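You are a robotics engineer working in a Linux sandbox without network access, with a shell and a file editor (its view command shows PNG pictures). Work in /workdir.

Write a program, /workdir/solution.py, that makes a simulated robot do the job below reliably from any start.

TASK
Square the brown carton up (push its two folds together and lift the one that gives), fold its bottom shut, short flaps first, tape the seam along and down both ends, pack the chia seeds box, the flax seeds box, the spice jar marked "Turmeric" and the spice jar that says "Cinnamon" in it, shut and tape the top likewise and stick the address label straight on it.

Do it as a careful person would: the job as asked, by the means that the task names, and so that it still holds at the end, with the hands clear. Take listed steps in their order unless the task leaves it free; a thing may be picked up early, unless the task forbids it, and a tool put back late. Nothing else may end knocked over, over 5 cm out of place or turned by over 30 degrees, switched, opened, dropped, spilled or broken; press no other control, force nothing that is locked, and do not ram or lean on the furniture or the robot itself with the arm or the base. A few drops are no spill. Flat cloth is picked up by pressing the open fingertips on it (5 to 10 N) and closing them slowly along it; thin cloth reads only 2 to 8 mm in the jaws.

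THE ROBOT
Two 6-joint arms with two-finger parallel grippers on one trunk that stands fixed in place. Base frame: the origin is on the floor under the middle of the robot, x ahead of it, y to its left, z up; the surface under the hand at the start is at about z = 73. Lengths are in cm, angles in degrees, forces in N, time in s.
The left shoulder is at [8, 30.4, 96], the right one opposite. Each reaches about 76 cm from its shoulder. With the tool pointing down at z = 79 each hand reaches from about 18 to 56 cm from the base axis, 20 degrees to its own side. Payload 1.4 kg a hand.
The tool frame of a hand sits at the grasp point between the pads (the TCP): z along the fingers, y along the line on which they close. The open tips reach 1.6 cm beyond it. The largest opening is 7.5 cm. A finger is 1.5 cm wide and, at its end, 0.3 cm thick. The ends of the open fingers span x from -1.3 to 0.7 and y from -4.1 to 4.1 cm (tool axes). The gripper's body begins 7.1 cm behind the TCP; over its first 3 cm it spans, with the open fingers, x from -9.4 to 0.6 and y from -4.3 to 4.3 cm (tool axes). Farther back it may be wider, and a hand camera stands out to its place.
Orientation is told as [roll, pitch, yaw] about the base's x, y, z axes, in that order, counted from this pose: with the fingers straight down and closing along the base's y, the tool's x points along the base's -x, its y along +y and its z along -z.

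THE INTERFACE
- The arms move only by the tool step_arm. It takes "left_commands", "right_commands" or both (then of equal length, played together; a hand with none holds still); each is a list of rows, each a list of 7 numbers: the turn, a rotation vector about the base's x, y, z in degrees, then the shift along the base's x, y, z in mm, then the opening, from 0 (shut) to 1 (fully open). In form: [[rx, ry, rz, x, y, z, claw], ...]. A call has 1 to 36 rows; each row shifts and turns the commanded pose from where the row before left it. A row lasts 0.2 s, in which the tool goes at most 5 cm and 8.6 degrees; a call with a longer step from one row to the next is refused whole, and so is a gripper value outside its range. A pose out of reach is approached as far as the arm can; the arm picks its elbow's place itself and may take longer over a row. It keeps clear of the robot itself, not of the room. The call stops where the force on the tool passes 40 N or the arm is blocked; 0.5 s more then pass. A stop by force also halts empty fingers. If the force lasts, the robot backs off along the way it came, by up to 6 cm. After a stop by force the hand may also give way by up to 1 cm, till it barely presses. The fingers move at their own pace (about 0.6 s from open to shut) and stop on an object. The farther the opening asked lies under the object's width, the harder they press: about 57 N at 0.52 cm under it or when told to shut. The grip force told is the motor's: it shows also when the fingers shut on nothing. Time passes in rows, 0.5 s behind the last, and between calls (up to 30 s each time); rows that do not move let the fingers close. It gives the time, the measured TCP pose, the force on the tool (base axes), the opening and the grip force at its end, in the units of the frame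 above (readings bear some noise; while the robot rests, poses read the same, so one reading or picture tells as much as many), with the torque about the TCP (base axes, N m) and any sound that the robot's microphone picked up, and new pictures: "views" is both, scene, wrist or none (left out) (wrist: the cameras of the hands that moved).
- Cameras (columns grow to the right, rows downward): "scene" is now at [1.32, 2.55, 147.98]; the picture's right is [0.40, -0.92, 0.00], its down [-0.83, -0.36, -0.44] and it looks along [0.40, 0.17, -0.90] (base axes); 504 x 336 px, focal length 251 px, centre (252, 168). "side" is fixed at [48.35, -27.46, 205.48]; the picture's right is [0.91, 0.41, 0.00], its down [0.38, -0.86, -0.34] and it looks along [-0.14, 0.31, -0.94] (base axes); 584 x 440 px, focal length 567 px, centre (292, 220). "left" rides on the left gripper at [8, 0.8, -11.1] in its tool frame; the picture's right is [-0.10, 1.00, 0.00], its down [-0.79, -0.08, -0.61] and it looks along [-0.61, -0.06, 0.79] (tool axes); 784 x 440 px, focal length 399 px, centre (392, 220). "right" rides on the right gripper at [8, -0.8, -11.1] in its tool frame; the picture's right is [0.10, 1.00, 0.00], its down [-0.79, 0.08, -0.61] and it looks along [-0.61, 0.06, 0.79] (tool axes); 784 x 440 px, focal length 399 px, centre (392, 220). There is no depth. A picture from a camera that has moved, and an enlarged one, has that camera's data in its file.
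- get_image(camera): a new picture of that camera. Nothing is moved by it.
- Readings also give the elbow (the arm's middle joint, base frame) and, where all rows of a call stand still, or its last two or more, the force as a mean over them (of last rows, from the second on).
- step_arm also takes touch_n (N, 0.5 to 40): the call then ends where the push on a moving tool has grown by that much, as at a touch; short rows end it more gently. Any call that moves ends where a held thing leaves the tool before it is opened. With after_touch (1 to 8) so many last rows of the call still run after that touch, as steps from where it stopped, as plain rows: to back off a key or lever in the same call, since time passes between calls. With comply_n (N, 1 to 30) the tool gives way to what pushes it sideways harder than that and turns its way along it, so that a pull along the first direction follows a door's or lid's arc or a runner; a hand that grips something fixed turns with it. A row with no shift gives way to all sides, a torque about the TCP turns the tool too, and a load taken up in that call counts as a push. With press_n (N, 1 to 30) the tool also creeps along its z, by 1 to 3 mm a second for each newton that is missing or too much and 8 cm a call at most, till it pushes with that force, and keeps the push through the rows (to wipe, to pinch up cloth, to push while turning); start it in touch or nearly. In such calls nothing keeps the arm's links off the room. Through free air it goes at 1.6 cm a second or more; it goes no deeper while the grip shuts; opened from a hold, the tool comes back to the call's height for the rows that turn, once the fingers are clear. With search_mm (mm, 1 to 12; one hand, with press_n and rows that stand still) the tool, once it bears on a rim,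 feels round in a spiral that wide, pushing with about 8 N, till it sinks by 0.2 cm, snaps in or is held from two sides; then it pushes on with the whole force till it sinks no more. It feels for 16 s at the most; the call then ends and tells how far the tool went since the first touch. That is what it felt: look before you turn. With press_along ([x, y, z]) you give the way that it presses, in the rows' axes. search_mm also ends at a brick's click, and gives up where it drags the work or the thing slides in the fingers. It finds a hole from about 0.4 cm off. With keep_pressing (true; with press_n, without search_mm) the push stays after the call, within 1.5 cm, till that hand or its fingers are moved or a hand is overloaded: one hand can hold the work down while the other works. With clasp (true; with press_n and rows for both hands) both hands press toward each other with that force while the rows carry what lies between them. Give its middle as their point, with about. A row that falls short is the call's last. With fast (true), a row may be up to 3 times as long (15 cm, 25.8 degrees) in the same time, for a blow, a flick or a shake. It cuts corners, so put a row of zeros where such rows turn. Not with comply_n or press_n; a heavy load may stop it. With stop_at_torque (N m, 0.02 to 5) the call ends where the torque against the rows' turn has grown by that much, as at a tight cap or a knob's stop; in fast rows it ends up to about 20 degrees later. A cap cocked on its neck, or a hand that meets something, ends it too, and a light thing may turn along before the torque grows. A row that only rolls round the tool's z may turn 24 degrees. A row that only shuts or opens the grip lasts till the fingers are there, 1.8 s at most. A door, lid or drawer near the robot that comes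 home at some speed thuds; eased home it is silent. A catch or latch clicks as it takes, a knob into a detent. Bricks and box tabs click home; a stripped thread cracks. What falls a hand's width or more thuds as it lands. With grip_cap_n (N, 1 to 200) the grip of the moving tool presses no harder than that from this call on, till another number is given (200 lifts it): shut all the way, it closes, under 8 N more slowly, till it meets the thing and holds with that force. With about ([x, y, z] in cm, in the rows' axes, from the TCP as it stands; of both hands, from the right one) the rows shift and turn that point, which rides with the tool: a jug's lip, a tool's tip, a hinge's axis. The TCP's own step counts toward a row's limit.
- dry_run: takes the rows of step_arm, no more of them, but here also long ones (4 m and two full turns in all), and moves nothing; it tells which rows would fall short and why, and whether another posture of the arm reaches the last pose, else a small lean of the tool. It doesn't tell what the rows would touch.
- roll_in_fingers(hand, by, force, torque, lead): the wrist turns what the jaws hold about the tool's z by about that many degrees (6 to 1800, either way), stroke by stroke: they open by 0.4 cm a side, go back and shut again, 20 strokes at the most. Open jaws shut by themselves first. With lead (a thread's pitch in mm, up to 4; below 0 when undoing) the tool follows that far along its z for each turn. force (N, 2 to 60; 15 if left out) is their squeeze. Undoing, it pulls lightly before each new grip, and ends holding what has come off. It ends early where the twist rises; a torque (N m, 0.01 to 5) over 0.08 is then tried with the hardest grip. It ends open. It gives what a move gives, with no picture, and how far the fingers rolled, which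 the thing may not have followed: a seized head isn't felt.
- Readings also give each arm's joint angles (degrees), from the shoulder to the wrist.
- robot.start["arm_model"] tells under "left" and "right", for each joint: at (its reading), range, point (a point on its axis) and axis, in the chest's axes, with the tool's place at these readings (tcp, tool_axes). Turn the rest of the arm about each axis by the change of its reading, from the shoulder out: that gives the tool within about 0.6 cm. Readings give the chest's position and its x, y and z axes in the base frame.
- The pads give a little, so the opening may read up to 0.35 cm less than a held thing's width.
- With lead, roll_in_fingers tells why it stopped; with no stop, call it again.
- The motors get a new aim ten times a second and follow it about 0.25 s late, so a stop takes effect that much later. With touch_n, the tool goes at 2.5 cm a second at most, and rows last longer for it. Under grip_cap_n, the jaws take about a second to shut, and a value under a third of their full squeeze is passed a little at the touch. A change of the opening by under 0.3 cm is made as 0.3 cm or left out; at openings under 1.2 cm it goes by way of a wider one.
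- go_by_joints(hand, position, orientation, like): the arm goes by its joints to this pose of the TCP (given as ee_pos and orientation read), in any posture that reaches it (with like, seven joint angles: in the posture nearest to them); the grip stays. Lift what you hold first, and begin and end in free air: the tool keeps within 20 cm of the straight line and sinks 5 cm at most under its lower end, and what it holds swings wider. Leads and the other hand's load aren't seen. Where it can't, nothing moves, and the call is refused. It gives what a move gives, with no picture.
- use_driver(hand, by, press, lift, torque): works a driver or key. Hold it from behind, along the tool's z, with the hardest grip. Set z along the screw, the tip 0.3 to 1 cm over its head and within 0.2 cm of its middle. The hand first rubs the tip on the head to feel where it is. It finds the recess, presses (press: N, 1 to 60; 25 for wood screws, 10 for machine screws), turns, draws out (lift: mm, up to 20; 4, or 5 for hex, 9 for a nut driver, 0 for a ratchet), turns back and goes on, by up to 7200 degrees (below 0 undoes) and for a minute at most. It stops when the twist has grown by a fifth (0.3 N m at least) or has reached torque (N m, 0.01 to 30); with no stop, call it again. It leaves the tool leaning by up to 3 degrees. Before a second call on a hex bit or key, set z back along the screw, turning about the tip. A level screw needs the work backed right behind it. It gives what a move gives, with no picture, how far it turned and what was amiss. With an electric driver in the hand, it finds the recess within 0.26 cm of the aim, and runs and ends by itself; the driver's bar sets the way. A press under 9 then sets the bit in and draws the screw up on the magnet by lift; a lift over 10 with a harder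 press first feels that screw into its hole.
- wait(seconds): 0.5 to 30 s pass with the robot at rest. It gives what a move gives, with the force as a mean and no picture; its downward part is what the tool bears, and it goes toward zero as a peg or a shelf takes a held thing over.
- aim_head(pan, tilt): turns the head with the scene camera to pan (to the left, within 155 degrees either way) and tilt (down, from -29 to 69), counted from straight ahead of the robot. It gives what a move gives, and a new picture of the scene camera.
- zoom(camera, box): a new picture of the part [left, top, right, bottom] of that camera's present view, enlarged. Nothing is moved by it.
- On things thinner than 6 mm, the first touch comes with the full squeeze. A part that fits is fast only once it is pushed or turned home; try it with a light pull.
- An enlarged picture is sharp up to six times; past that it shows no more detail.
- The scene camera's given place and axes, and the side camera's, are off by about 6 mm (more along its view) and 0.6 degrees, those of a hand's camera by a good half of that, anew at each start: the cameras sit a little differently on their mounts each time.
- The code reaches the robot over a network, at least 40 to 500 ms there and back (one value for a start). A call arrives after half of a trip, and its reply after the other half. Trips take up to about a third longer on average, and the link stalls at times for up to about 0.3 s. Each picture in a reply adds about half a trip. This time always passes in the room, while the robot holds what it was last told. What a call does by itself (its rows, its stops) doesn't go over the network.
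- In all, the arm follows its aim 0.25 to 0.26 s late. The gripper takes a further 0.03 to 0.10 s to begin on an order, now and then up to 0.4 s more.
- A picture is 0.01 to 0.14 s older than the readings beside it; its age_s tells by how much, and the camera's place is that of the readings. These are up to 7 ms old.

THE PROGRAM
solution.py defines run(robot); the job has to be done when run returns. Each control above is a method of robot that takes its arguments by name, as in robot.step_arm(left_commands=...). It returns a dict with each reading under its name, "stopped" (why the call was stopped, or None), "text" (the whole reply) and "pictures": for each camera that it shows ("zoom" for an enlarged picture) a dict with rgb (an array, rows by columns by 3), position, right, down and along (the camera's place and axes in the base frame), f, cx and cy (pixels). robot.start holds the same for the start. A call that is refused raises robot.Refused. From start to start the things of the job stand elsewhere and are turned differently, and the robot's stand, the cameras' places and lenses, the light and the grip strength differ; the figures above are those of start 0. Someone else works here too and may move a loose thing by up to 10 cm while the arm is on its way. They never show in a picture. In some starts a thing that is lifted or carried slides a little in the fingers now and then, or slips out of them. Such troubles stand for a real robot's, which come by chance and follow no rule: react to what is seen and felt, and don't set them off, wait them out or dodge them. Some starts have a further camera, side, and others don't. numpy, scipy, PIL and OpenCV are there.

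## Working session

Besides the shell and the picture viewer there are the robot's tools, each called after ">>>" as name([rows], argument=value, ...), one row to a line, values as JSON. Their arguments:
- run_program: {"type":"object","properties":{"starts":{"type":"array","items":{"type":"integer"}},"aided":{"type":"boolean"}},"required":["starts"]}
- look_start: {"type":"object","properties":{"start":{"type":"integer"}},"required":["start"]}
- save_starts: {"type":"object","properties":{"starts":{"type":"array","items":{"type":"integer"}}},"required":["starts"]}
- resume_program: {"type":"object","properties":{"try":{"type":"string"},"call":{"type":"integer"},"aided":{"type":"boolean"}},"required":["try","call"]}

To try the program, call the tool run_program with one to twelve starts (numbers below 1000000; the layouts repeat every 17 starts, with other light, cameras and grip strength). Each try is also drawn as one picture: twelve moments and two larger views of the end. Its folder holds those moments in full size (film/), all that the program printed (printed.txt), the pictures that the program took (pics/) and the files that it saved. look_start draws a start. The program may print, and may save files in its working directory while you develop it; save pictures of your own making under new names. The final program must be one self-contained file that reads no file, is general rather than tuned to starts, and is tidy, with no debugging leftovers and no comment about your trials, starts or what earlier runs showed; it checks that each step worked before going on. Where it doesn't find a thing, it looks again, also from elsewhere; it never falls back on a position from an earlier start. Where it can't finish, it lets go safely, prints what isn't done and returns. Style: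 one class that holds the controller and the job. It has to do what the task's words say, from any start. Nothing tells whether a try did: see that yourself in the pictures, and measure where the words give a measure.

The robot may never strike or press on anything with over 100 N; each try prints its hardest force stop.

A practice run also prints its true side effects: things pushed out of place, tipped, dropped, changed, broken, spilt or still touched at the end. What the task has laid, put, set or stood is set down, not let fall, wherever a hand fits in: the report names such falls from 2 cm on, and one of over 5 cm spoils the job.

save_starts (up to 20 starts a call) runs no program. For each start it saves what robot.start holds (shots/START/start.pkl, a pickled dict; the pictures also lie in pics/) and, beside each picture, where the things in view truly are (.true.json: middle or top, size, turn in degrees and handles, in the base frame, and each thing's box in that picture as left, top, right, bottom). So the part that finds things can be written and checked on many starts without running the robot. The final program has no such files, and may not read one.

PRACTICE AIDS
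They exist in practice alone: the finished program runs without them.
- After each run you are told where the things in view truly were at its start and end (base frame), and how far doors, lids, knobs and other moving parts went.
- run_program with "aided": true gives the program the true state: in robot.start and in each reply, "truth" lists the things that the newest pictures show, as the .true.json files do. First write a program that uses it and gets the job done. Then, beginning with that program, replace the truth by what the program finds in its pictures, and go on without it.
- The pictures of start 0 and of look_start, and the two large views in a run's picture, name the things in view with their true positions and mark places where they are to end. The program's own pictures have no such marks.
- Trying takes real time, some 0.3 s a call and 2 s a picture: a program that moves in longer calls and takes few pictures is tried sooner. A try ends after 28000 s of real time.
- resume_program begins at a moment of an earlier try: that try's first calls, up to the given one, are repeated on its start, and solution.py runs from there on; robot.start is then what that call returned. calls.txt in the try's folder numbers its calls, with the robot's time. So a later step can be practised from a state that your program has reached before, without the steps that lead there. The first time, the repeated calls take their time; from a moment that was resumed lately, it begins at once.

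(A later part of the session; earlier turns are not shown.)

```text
truly, at the end (base frame, cm): chia seeds box middle [50.9, -19.1, 77.4], turned -137.0 degrees; brown carton inside top [47.0, -18.0, 73.8], turned -48.0 degrees; flax seeds box middle [46.5, -14.3, 77.4], turned 44.0 degrees; address label middle [48.9, -15.5, 83.0], turned -136.0 degrees; red tape gun middle [38.1, -45.4, 76.4], turned -3.0 degrees; parcel fittings tray middle [37.9, -45.6, 73.4], turned -93.0 degrees; label feeder middle [33.3, 32.0, 77.2], turned 17.0 degrees; brown carton back wall middle [42.2, -22.6, 78.0], turned to 90.4 degrees (shut 90.0, open 0.0); brown carton back top flap middle [44.6, -20.4, 82.8], turned to 90.2 degrees (shut 90.0, open 0.0)
truly, parts that move: brown carton left bottom flap turns from 90 (shut) to 0 (open) degrees: 0 at the start, -0.2 to 109.8 on the way, 89.6 at the end; brown carton front bottom flap turns from 90 (shut) to 0 (open) degrees: 0 at the start, -0.5 to 90.4 on the way, 90 at the end; brown carton left wall turns from 90 (shut) to 0 (open) degrees: 2 at the start, 2 to 91.6 on the way, 89.6 at the end; brown carton back bottom flap turns from 90 (shut) to 0 (open) degrees: 0 at the start, -13.6 to 90.4 on the way, 90 at the end; brown carton back wall turns from 90 (shut) to 0 (open) degrees: 178 at the start, 45 to 178 on the way, 90.4 at the end; brown carton left top flap turns from 90 (shut) to 0 (open) degrees: 0 at the start, 0 to 100 on the way, 89.9 at the end; brown carton front top flap turns from 90 (shut) to 0 (open) degrees: 0 at the start, -13.3 to 90.4 on the way, 90.2 at the end; brown carton back top flap turns from 90 (shut) to 0 (open) degrees: 0 at the start, -0.2 to 90.4 on the way, 90.2 at the end
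The carton is packed, taped and labelled.

start 309: the program ran to its end; ended at 1581 s after 581 calls; force stops 0; side effects: none; picture: runs/159_start309/film.png
truly, at the start (base frame, cm): brown carton middle [47.2, -14.4, 73.2], turned -86.0 degrees; chia seeds box middle [43.1, 16.8, 77.2], turned -76.0 degrees; brown carton inside top [43.0, -14.6, 79.8], turned -86.0 degrees; flax seeds box middle [45.0, 6.3, 77.2], turned -85.0 degrees; spice jar middle [34.7, 15.1, 77.0], turned -70.0 degrees; spice jar middle [36.6, 4.7, 77.0], turned -88.0 degrees; address label middle [53.9, 13.5, 81.0], turned -80.0 degrees; brown carton left bottom flap middle [39.3, -12.3, 73.8], turned to 0.0 degrees (shut 90.0, open 0.0); lid middle [36.6, 4.7, 79.9], turned -88.0 degrees; brown carton front bottom flap middle [39.1, -14.9, 73.2], turned to 0.0 degrees (shut 90.0, open 0.0); brown carton back bottom flap middle [39.9, -27.8, 74.0], turned to 0.0 degrees (shut 90.0, open 0.0); brown carton left wall middle [47.1, -11.9, 73.8], turned to 2.0 degrees (shut 90.0, open 0.0); brown carton back wall middle [48.0, -27.3, 74.0], turned to 178.0 degrees (shut 90.0, open 0.0); lid middle [34.7, 15.1, 79.9], turned -70.0 degrees; brown carton left top flap middle [54.8, -11.4, 73.8], turned to 0.0 degrees (shut 90.0, open 0.0); brown carton front top flap middle [55.3, -13.9, 73.2], turned to 0.0 degrees (shut 90.0, open 0.0)
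truly, at the end (base frame, cm): chia seeds box middle [51.1, -20.3, 77.4], turned 40.0 degrees; brown carton inside top [46.9, -19.0, 73.8], turned -48.0 degrees; flax seeds box middle [46.5, -15.3, 77.4], turned 42.0 degrees; spice jar middle [46.3, -23.8, 77.2], turned -28.0 degrees; spice jar middle [42.2, -19.0, 77.2], turned -92.0 degrees; address label middle [48.4, -16.7, 83.0], turned -138.0 degrees; red tape gun middle [48.3, -49.5, 76.4], turned 0.0 degrees; parcel fittings tray middle [48.9, -50.4, 73.4], turned -89.0 degrees; brown carton back wall middle [41.9, -23.5, 78.0], turned to 90.4 degrees (shut 90.0, open 0.0); brown carton back top flap middle [44.4, -21.3, 82.8], turned to 90.2 degrees (shut 90.0, open 0.0); lid middle [46.3, -23.8, 80.2], turned -28.0 degrees
truly, parts that move: brown carton left bottom flap turns from 90 (shut) to 0 (open) degrees: 0 at the start, 0 to 104.7 on the way, 89.6 at the end; brown carton front bottom flap turns from 90 (shut) to 0 (open) degrees: 0 at the start, -4 to 90.4 on the way, 90 at the end; brown carton back bottom flap turns from 90 (shut) to 0 (open) degrees: 0 at the start, -13.1 to 90.4 on the way, 90 at the end; brown carton left wall turns from 90 (shut) to 0 (open) degrees: 2 at the start, 2 to 131.3 on the way, 89.6 at the end; brown carton back wall turns from 90 (shut) to 0 (open) degrees: 178 at the start, 48.7 to 178 on the way, 90.4 at the end; brown carton left top flap turns from 90 (shut) to 0 (open) degrees: 0 at the start, 0 to 99.9 on the way, 89.9 at the end; brown carton front top flap turns from 90 (shut) to 0 (open) degrees: 0 at the start, -10 to 90.4 on the way, 90.2 at the end; brown carton right bottom flap turns from 90 (shut) to 0 (open) degrees: -0 at the start, -1.2 to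 109.1 on the way, 89.6 at the end
The carton is packed, taped and labelled.
```

```bash
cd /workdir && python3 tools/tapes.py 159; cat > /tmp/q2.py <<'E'
from S import *
import glob, re
for s in (303,306,307,308):
    fs=sorted(glob.glob(f'runs/159_start{s}/pics/*.png'), key=lambda f:int(f.split('/')[-1].split('_')[0]))
    print(s,[f.split('/')[-1][:-4].replace('_zoom','') for f in fs if int(f.split('/')[-1].split('_')[0])>330 and (s==307 or 'zoom' not in f)])
E
./py /tmp/q2.py | tr -d "',"
```

```text
159_start298 [374, 469, 633] stops ['242@696.6', '243@697.5']
159_start299 [338, 395, 443, 494, 521, 658] stops ['327@897.8', '328@898.6', '423@1101.9', '424@1102.7']
159_start300 [335, 595] stops ['391@1052.4', '392@1053.2']
159_start301 [340, 579] stops []
159_start302 [344, 584] stops []
159_start303 [417, 901] stops ['57@143.3', '58@144.2']
159_start304 [331, 628] stops []
159_start305 [337, 572] stops []
159_start306 [351, 671] stops []
159_start307 [333] stops ['386@1115.0', '387@1116.0']
159_start308 [330, 427, 588] stops []
159_start309 [331, 410, 585] stops []
303 [376_left 417_right 452_right 475_left 516_left 534_right 557_right 862_left 901_right 907_left]
306 [351_right 386_left 427_left 446_left 474_left 501_left 519_right 631_left 671_right 676_left]
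307 [333_right 338 344 351 359 362_left 363 382 383 387_left 388 406 407 411_left 412 430_right 431 444 445 446 447 448 449 452_left 454_left 456_left 459_left 461_left 463_left 469 470 471 472 473 474 476_left 478_left 480_left 482 483 484 485 490 491 492 493 494 495 497_left 499 500 501 502 505_left 506 516 517 518 519 520 521 522 523 524 525 528_left 529]
308 [360_left 378_left 403_left 427_right 449_left 547_left 588_right 592_left]
```

View /workdir/view/a.png

```text
The path /workdir/view/a.png does not exist. Please provide a valid path.
```

View /workdir/runs/159_start307/film.png

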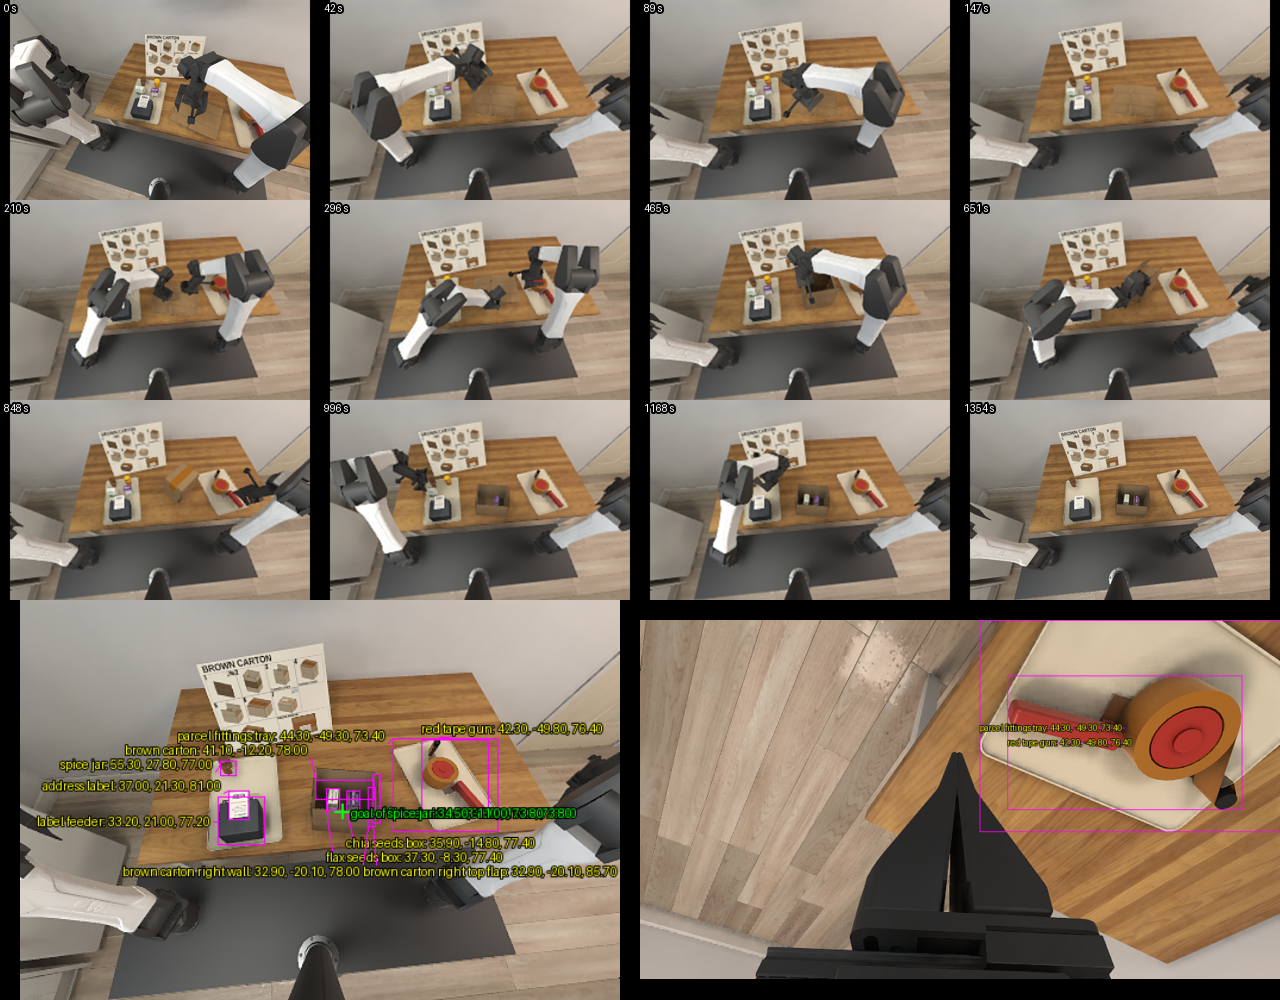

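```bash
cd /workdir && ls -lt view | head -5; tail -4 tools/tapes.py; sed 's#view/a.png#view/tapes159.png#' tools/tapes.py > /tmp/tapes.py; PYTHONPATH=. python3 /tmp/tapes.py 159 >/dev/null; cat > /tmp/q2.py <<'E'
from S import *
import glob, re
def pics(s): return sorted(glob.glob(f'runs/159_start{s}/pics/*.png'), key=lambda f:int(f.split('/')[-1].split('_')[0]))
def num(f): return int(f.split('/')[-1].split('_')[0])
def tile(f,s):
    im=cv2.resize(cv2.imread(f),(290,180)); cv2.putText(im,f'{s}:{num(f)}',(4,16),0,.5,(0,255,255),2); return im
def sheet_(ims,name,n=5):
    ims+= [0*ims[0]]*(-len(ims)%n); cv2.imwrite(name,np.vstack([np.hstack(ims[i:i+n]) for i in range(0,len(ims),n)]))
sheet_([tile(f,307) for f in pics(307) if num(f) in (430,431,445,446,448,452,456,470,471,473,476,490,492,497,505,506,517,519,528,529)],'view/j307.png')
ims=[]
for s,n in ((306,519),(308,449),(303,557),(299,521),(300,470)):
    ims+=[tile(f,s) for f in pics(s) if num(f)>n+3][:3]
sheet_(ims,'view/packed159.png',6)
E
./py /tmp/q2.py; ls -lt view | head -5
```

```text
total 3420
-rw-r--r-- 1 agent agent  648650 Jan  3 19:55 b295.png
-rw-r--r-- 1 agent agent 1360069 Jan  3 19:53 ends158.png
-rw-r--r-- 1 agent agent 1486002 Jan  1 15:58 b.png
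    stops = [l.split()[0] + '@' + l.split()[1] for l in open(d + '/calls.txt') if 'go_by_joints' in l]
    print(d.split('/')[-1], [P[i][0] for i in G], 'stops', stops)
if len(rows) % 2: rows.append(0 * rows[0])
cv2.imwrite('/workdir/view/a.png', np.vstack([np.hstack(rows[i:i+2]) for i in range(0, len(rows), 2)]))
total 6272
-rw-r--r-- 1 agent agent 1184208 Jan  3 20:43 packed159.png
-rw-r--r-- 1 agent agent 1729270 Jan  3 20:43 j307.png
-rw-r--r-- 1 agent agent  648650 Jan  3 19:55 b295.png
-rw-r--r-- 1 agent agent 1360069 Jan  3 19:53 ends158.pngTraceback (most recent call last):
  File "/tmp/tapes.py", line 2, in <module>
    import glob, sys, cv2, numpy as np
ModuleNotFoundError: No module named 'cv2'
```

```bash
cd /workdir && df -h /workdir | tail -1; ./py /tmp/tapes.py 159 >/dev/null; ls -l view
```

```text
/dev/vda        252G  8.3G   73G  11% /
total 8564
-rw-r--r-- 1 agent agent 1486002 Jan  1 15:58 b.png
-rw-r--r-- 1 agent agent  648650 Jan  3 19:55 b295.png
-rw-r--r-- 1 agent agent 1360069 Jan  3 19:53 ends158.png
-rw-r--r-- 1 agent agent 1729270 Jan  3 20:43 j307.png
-rw-r--r-- 1 agent agent 1184208 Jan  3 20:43 packed159.png
-rw-r--r-- 1 agent agent 2344091 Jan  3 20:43 tapes159.png
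```

View /workdir/view/j307.png

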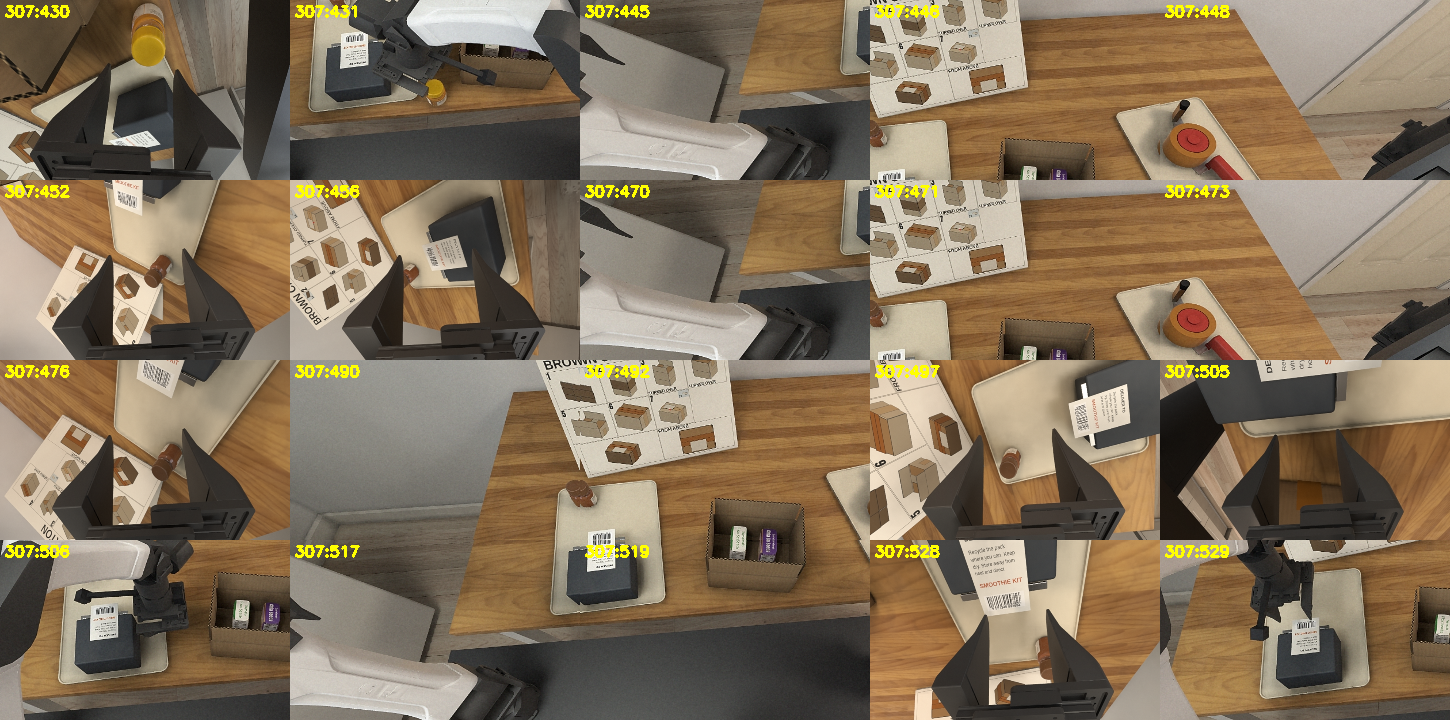

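View /workdir/view/packed159.png

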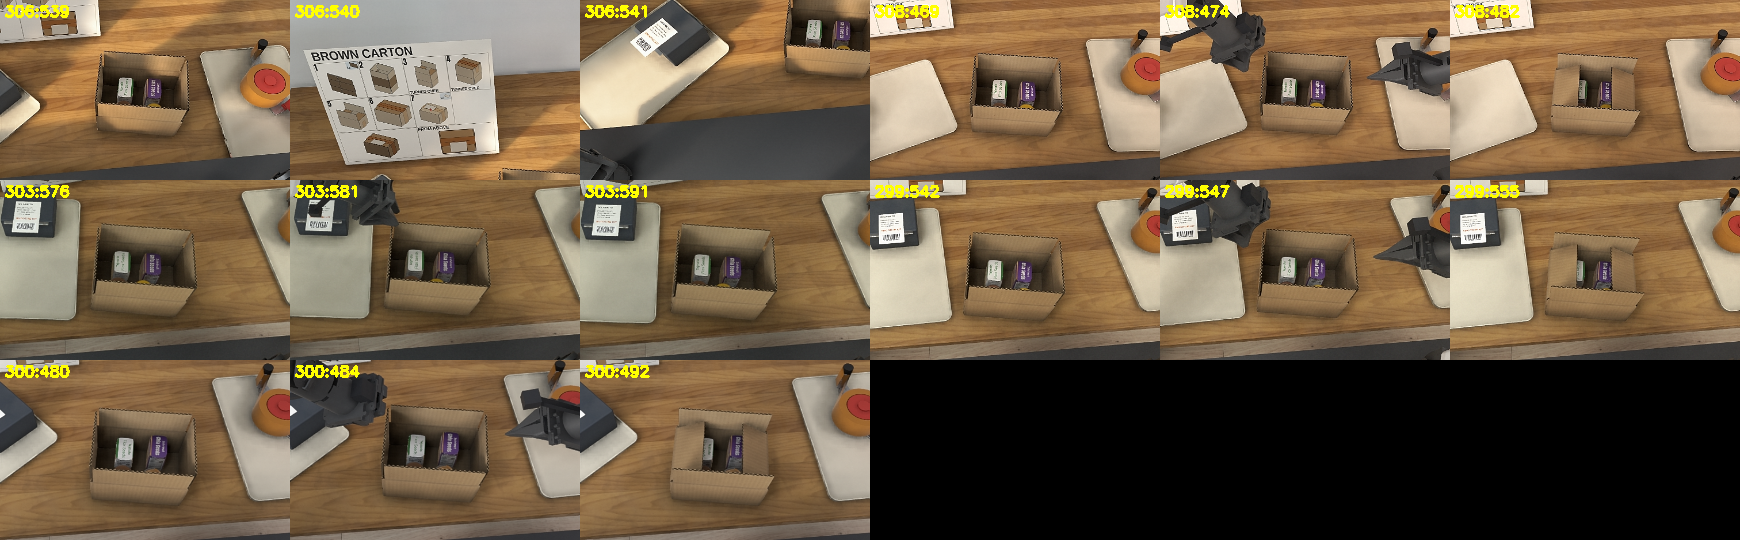

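```bash
cd /workdir && cat >> /tmp/q2.py <<'E'
F=[f for f in pics(303) if 591<num(f)<862]
F=[f for f,g in zip(F,[F[0]]+F) if num(f)-num(g)>1]
print(len(F),[num(f) for f in F])
sheet_([tile(f,303) for f in [f for f in pics(303) if 50<num(f)<72][-5:]+F[::max(1,len(F)//20)][:20]],'view/s303.png')
E
./py /tmp/q2.py; sed -n 44,60p runs/159_start303/calls.txt | tr '\n' ';'; sed -n 98,131p src/i_fold.py
```

```text
34 [603, 608, 617, 625, 639, 643, 651, 656, 667, 671, 679, 684, 695, 705, 713, 718, 729, 733, 742, 747, 758, 762, 770, 774, 786, 791, 799, 805, 818, 823, 837, 847, 851, 857]
44 90.9 s step_arm;45 103.8 s step_arm;46 110.2 s step_arm;47 113.0 s step_arm;48 114.3 s step_arm;49 120.9 s step_arm;50 123.7 s step_arm;51 125.1 s step_arm;52 130.4 s step_arm;53 135.2 s step_arm;54 136.8 s step_arm;55 140.2 s step_arm;56 142.6 s step_arm;57 143.3 s go_by_joints;58 144.2 s go_by_joints;59 145.3 s step_arm;60 147.5 s step_arm;    def shut_short_flaps(self):
        """Folds both short flaps until they stay bent in far enough for the long ones to go over them."""
        for _ in range(8):
            if self.carton['upper'][[RIGHT, LEFT]].min() > 48:
                return
            if abs(wrap(yaw_of(self.carton['frame']) + 87, 180)) > 22:
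                self.place_carton(*self.free_place(*FOLDING_PLACE))
            self.face_carton(-90)
            upright = [wall for wall in (RIGHT, LEFT) if self.carton['upper'][wall] < 16]
            leaning = [wall for wall in (NEAR, FAR) if self.carton['upper'][wall] > (1.5 if self.whim else 3.7)]
            if upright and leaning:
                self.spread_long_flap(leaning[0])
            elif upright and self.carton['lower'].min() < 80:
                self.tuck_short_flap(upright[0])
            else:
                self.fold_short_flaps(102)
            self.check_carton(flaps=(4, 12, 4, 12))
        raise Trouble('the short flaps do not stay in')

    def shut_long_flaps(self):
        """Turns the carton for taping and folds the long flaps over the short ones."""
        for _ in range(7):
            self.place_carton(*self.free_place(*TAPING_PLACE))
            near, right, far, left = self.carton['upper']
            if min(near, far) > 28 and near + far > 68:
                return
            if min(right, left) < 72 and max(near, far) < 20:
                way_out = self.hold_short_flaps()
                self.fold_long_flap(FAR)
                self.move('right', *way_out)
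            else:
                self.fold_long_flap(NEAR if near < far else FAR)
            self.check_carton(flaps=(5, 6, 5, 6))
        raise Trouble('the long flaps do not stay in')
```

View /workdir/view/tapes159.png

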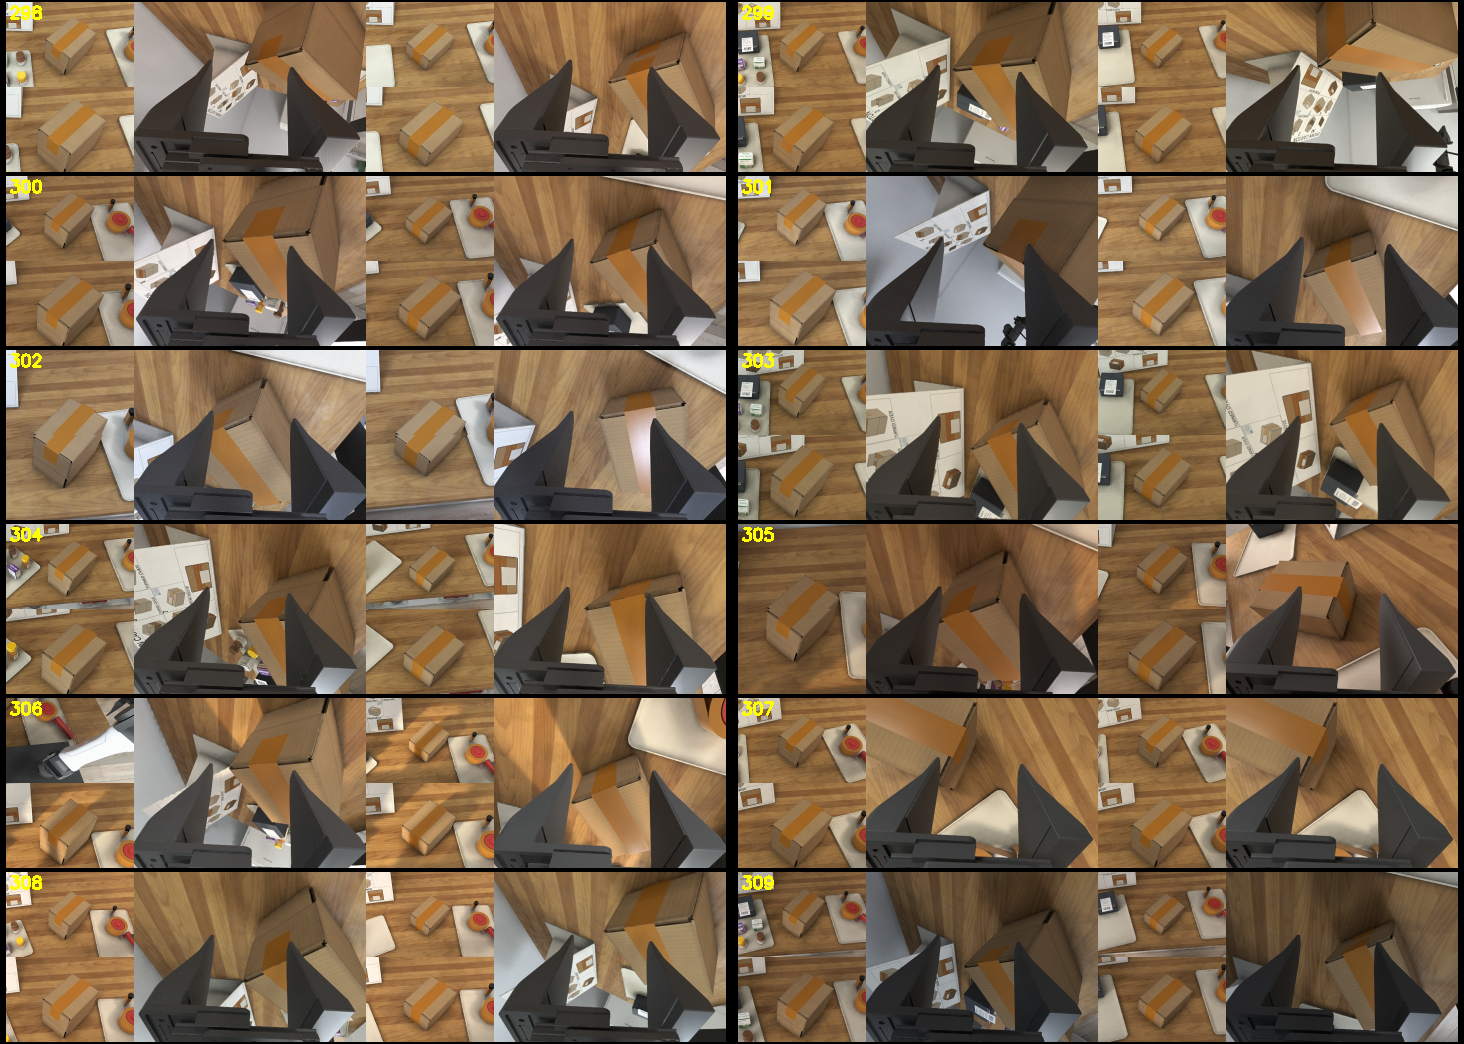

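View /workdir/view/s303.png

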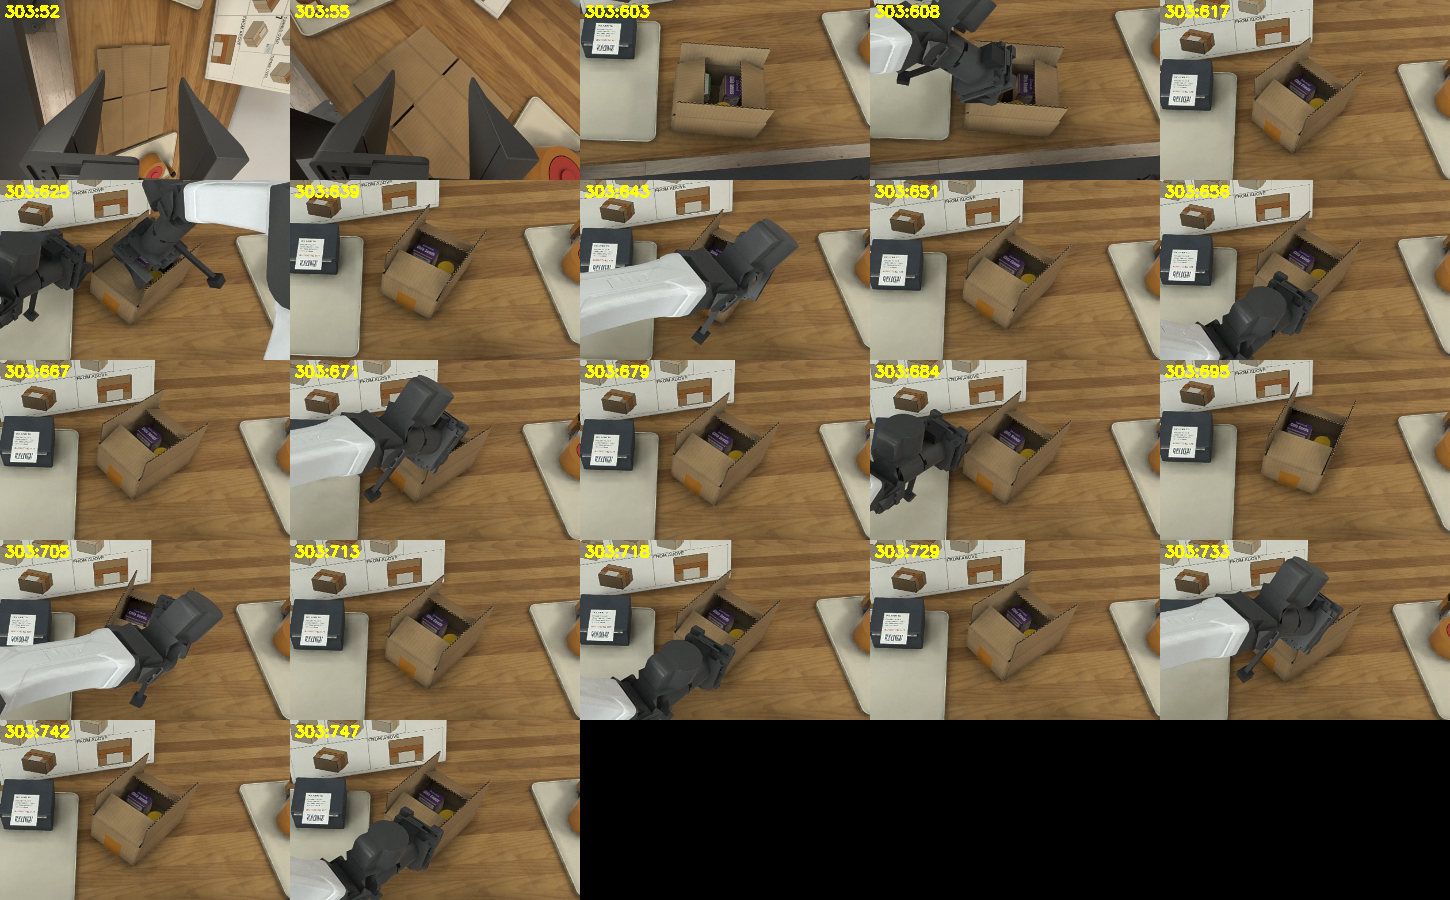

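```bash
cd /workdir && cmp solution.py /tmp/final_159.py && echo same; cat > /tmp/q4.py <<'E'
from S import *
def tile(n):
    im=cv2.resize(cv2.imread(f'runs/159_start303/pics/{n}_zoom.png'),(360,230)); cv2.putText(im,str(n),(4,16),0,.5,(0,255,255),2); return im
N=[758,762,774,786,791,799,805,818,823,837,847,851]
cv2.imwrite('view/t303.png',np.vstack([np.hstack([tile(n) for n in N[i:i+4]]) for i in (0,4,8)]))
E
./py /tmp/q4.py; for d in runs/142_start* runs/137_start*; do ./py - $d <<'E' 2>/dev/null
import sys,pickle,glob,re
d=sys.argv[1]; st=pickle.load(open(sorted(glob.glob(d+'/st_*'))[0],'rb')); e=st['table_edge']
print(int(d.split('start')[1])%17, e, [(m[0][:4], round(float(m[1])-e,1), round(float(m[2]))) for m in re.findall(r'^ +(\w+) .* False \w+ [-\d.]+ \[.*\] \[ *([-\d.]+) +([-\d.]+)', open(d+'/log.txt').read(), re.M)])
E
done | sort -n | uniq
```

```text
same
0 19.5 [('flax', np.float64(19.0), 39)]
1 22.5 []
2 19.5 [('chia', np.float64(5.0), 4)]
3 27.5 [('turm', np.float64(23.0), -25), ('turm', np.float64(23.0), -25)]
4 32.5 [('turm', np.float64(4.0), 5), ('cinn', np.float64(4.0), 5)]
4 33.0 [('turm', np.float64(4.0), 5)]
5 19.5 []
6 22.0 []
6 23.0 []
7 19.0 []
7 19.5 []
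8 19.0 []
8 19.5 []
9 23.5 []
10 22.5 []
11 22.5 []
12 22.5 []
13 27.5 []
14 23.0 [('turm', np.float64(18.0), 0)]
15 33.0 []
16 22.5 []
```

View /workdir/view/t303.png

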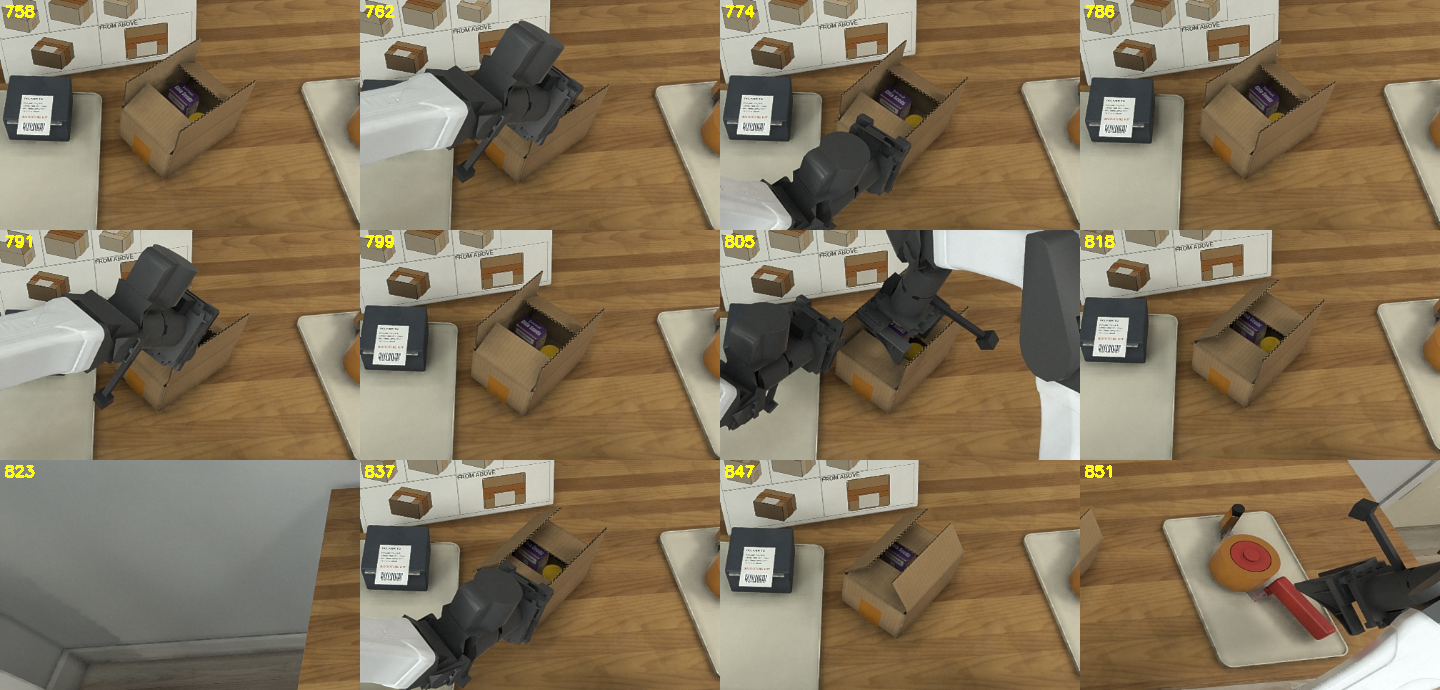

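```bash
cd /workdir && grep -n "self.note\|class Dev" solution.py; cat > /tmp/q3.py <<'E'
from S import *
import glob, sys, re
R=np.random.default_rng(1)
by={}
for f in sorted(glob.glob('runs/1[34]*_start*/st_*07stanupri.pkl')):
    run=f.split('/')[1]; by[int(run.split('start')[1])%17]=(run,int(re.findall(r'st_(\d+)',f)[0]))
for lay in map(int,sys.argv[1:]):
    b = bot(*by[lay]); c=b.carton; out=[]; things={k:v.copy() for k,v in b.things.items()}; solids=dict(b.solids)
    for k in range(3):
        b.carton = dict(moved(c, np.r_[R.normal(0,.7,2),0], R.normal(0,2)), upper=c['upper']+R.normal(0,1.5,4)); b.packed={}
        b.things={k:v.copy() for k,v in things.items()}; b.solids=dict(solids)
        for name in PLACES:
            plans=b.packing_plans(name); d=best_rating(plans)
            if d<=.15:
                rel=b.relay_plans(name,plans)
                if best_rating(rel)>max(d,-.15):
                    p=b.best_plan('x',rel); f=p['lowered'][-1]; b.things[name]=np.r_[f[:2,3],yaw_of(f)]; b.solids[name]=[slab(f,b.sizes[name])]
                    plans=b.packing_plans(name)
                    out.append(f"{name[:4]} e{f[0,3]-b.table_edge:.0f},y{f[1,3]:.0f} {p['rating']:.2f}>{best_rating(plans):.2f}")
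                else: out.append(f'{name[:4]} DIRECT {d:.2f}')
            b.packed[name]=np.linalg.inv(b.carton['frame'])@max(plans,key=lambda p:p['rating']-p['cost'])['lowered'][-1]; b.solids[name]=[]
    print(lay,' | '.join(out),flush=True)
E
export OMP_NUM_THREADS=1; go() { timeout 150 ./py /tmp/q3.py 0 2 4 6 8 10 12 14 16 > /tmp/o0 2>&1 & sleep 3; timeout 150 ./py /tmp/q3.py 1 3 5 7 9 11 13 15 > /tmp/o1 2>&1; wait; sort -n /tmp/o0 /tmp/o1 | grep ' [a-z]'; }
echo BEFORE; go
cat > /tmp/e.py <<'E'
from tools.ed import sub
sub('src/k_pack.py', """        return np.column_stack([x, y, heading, cost / 50])""", """        cost += 2 * np.maximum(self.table_edge + 12 - x, 0)
        return np.column_stack([x, y, heading, cost / 50])""")
sub('src/i_fold.py', """        for _ in range(7):
            self.place_carton(*self.free_place(*TAPING_PLACE))""", """        for attempt in range(7):
            self.place_carton(*self.free_place(*TAPING_PLACE))""")
sub('src/i_fold.py', """            if min(right, left) < 72 and max(near, far) < 20:""", """            if max(near, far) < 20 and (attempt or min(right, left) < 72):""")
E
PYTHONPATH=. python3 /tmp/e.py; ./build; echo AFTER; go
```

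```text
1439:        self.note_thing(name, values)
2757:            self.note_thing(name, self.things[name])
BEFORE
0 flax e19,y39 1.00>0.58 | flax e19,y39 1.00>0.56 | flax e19,y39 1.00>0.55
1 turm e4,y4 1.00>0.52
2 chia e14,y17 1.00>0.60 | chia e14,y17 1.00>0.59 | chia e5,y6 1.00>0.53
3 turm e23,y-23 1.00>0.71 | chia DIRECT 0.07 | turm e24,y-23 1.00>0.59 | turm e24,y-24 1.00>0.41
4 turm e4,y5 1.00>0.70 | chia e4,y6 1.00>0.66 | turm e4,y7 1.00>0.58 | turm e4,y5 1.00>0.71
14 turm e18,y0 1.00>0.51 | turm e18,y0 1.00>0.49
15 chia e4,y3 1.00>0.64 | turm e4,y3 1.00>0.51 | cinn e4,y3 1.00>0.40 | chia e4,y6 1.00>0.70 | turm e4,y4 1.00>0.60 | cinn e4,y4 1.00>0.40 | turm e4,y3 1.00>0.48 | cinn e4,y3 1.00>0.36
AFTER
0 flax e19,y39 1.00>0.58 | flax e19,y39 1.00>0.56 | flax e19,y39 1.00>0.55
1 turm e12,y5 1.00>0.52
2 chia e14,y17 1.00>0.60 | chia e14,y17 1.00>0.59 | chia e5,y2 0.98>0.53
3 turm e23,y-23 1.00>0.71 | chia DIRECT 0.07 | turm e24,y-23 1.00>0.59 | turm e24,y-24 1.00>0.41
4 turm e10,y4 1.00>0.68 | chia e4,y5 1.00>0.49 | turm e5,y6 1.00>0.58 | turm e6,y5 1.00>0.71
14 turm e18,y0 1.00>0.51 | turm e18,y0 1.00>0.49
15 chia e7,y5 1.00>0.66 | turm e7,y4 1.00>0.51 | cinn e7,y4 1.00>0.40 | chia e6,y6 1.00>0.49 | turm e21,y-25 1.00>0.60 | cinn e7,y5 1.00>0.40 | turm e7,y4 1.00>0.48 | cinn e7,y4 1.00>0.36
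```

```bash
cd /workdir && ./build && python3 tools/lint.py; wc -l solution.py; diff solution.py /tmp/final_159.py; ls runs | tail -3
```

```text
lines 2831 over 120: 84 over 130: 0 over 140: 0
['print(']
2831 solution.py
2101c2101
<         for attempt in range(7):
---
>         for _ in range(7):
2106c2106
<             if max(near, far) < 20 and (attempt or min(right, left) < 72):
---
>             if min(right, left) < 72 and max(near, far) < 20:
2466d2465
<         cost += 2 * np.maximum(self.table_edge + 12 - x, 0)
159_start307
159_start308
159_start309
```

```bash
cd /workdir && cp -r src src_160 && cp solution.py /tmp/final_160.py && grep -n "table_edge" solution.py | head && sed -n 2095,2125p solution.py
```

```text
832:        self.table_edge = None
1220:        spots = np.column_stack(grid(np.arange(max(self.table_edge + 3, 28), 58, 1.), np.arange(-40, 5, 1.), [TABLE]))
1323:        self.table_edge = np.median(points[wooden.argmax(0), 0, 0][abs(points[0, :, 1] + 18) < 20])
1324:        on_table = np.isfinite(paleness) & (points[..., 0] > self.table_edge)
1490:        off_table = box(np.eye(4), (10, -90, TABLE - .1), (self.table_edge + .5, 60, TABLE))
1608:            cramped = np.interp(room, (-9, .2, 1.5), (30, 1, 0)) + 2 * np.maximum(self.table_edge + 12.8 - x, 0)
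1959:        room = np.minimum(self.floor_room(places, rim), apply(standing(*places.T), rim)[..., 0].min(1) - self.table_edge)
2456:        x, y = grid(np.arange(self.table_edge + 4, 60, 1.), np.arange(-25, 45, 1.))
2466:        cost += 2 * np.maximum(self.table_edge + 12 - x, 0)
                self.fold_short_flaps(102)
            self.check_carton(flaps=(4, 12, 4, 12))
        raise Trouble('the short flaps do not stay in')

    def shut_long_flaps(self):
        """Turns the carton for taping and folds the long flaps over the short ones."""
        for attempt in range(7):
            self.place_carton(*self.free_place(*TAPING_PLACE))
            near, right, far, left = self.carton['upper']
            if min(near, far) > 28 and near + far > 68:
                return
            if max(near, far) < 20 and (attempt or min(right, left) < 72):
                way_out = self.hold_short_flaps()
                self.fold_long_flap(FAR)
                self.move('right', *way_out)
            else:
                self.fold_long_flap(NEAR if near < far else FAR)
            self.check_carton(flaps=(5, 6, 5, 6))
        raise Trouble('the long flaps do not stay in')

    # ------------------------------------------------------------ the tape gun

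    def look_for_gun(self):
        points = corners(slab(self.solids['trays'][1][0], (46, 46, 4)))
        self.clear_view(np.concatenate([corners(solid) for solid in self.solids['tape gun']]))
        picture = self.look(points)
        self.take_tone_of_wood(picture)
        self.search(self.find_gun, picture, self.solids['trays'][1][0][:3, 3])

    def gun_ways(self, places, camera_side):
        """For places (x, y, yaw) of the lying gun and for several grips: poses over the handle and at it, and a rating."""
```

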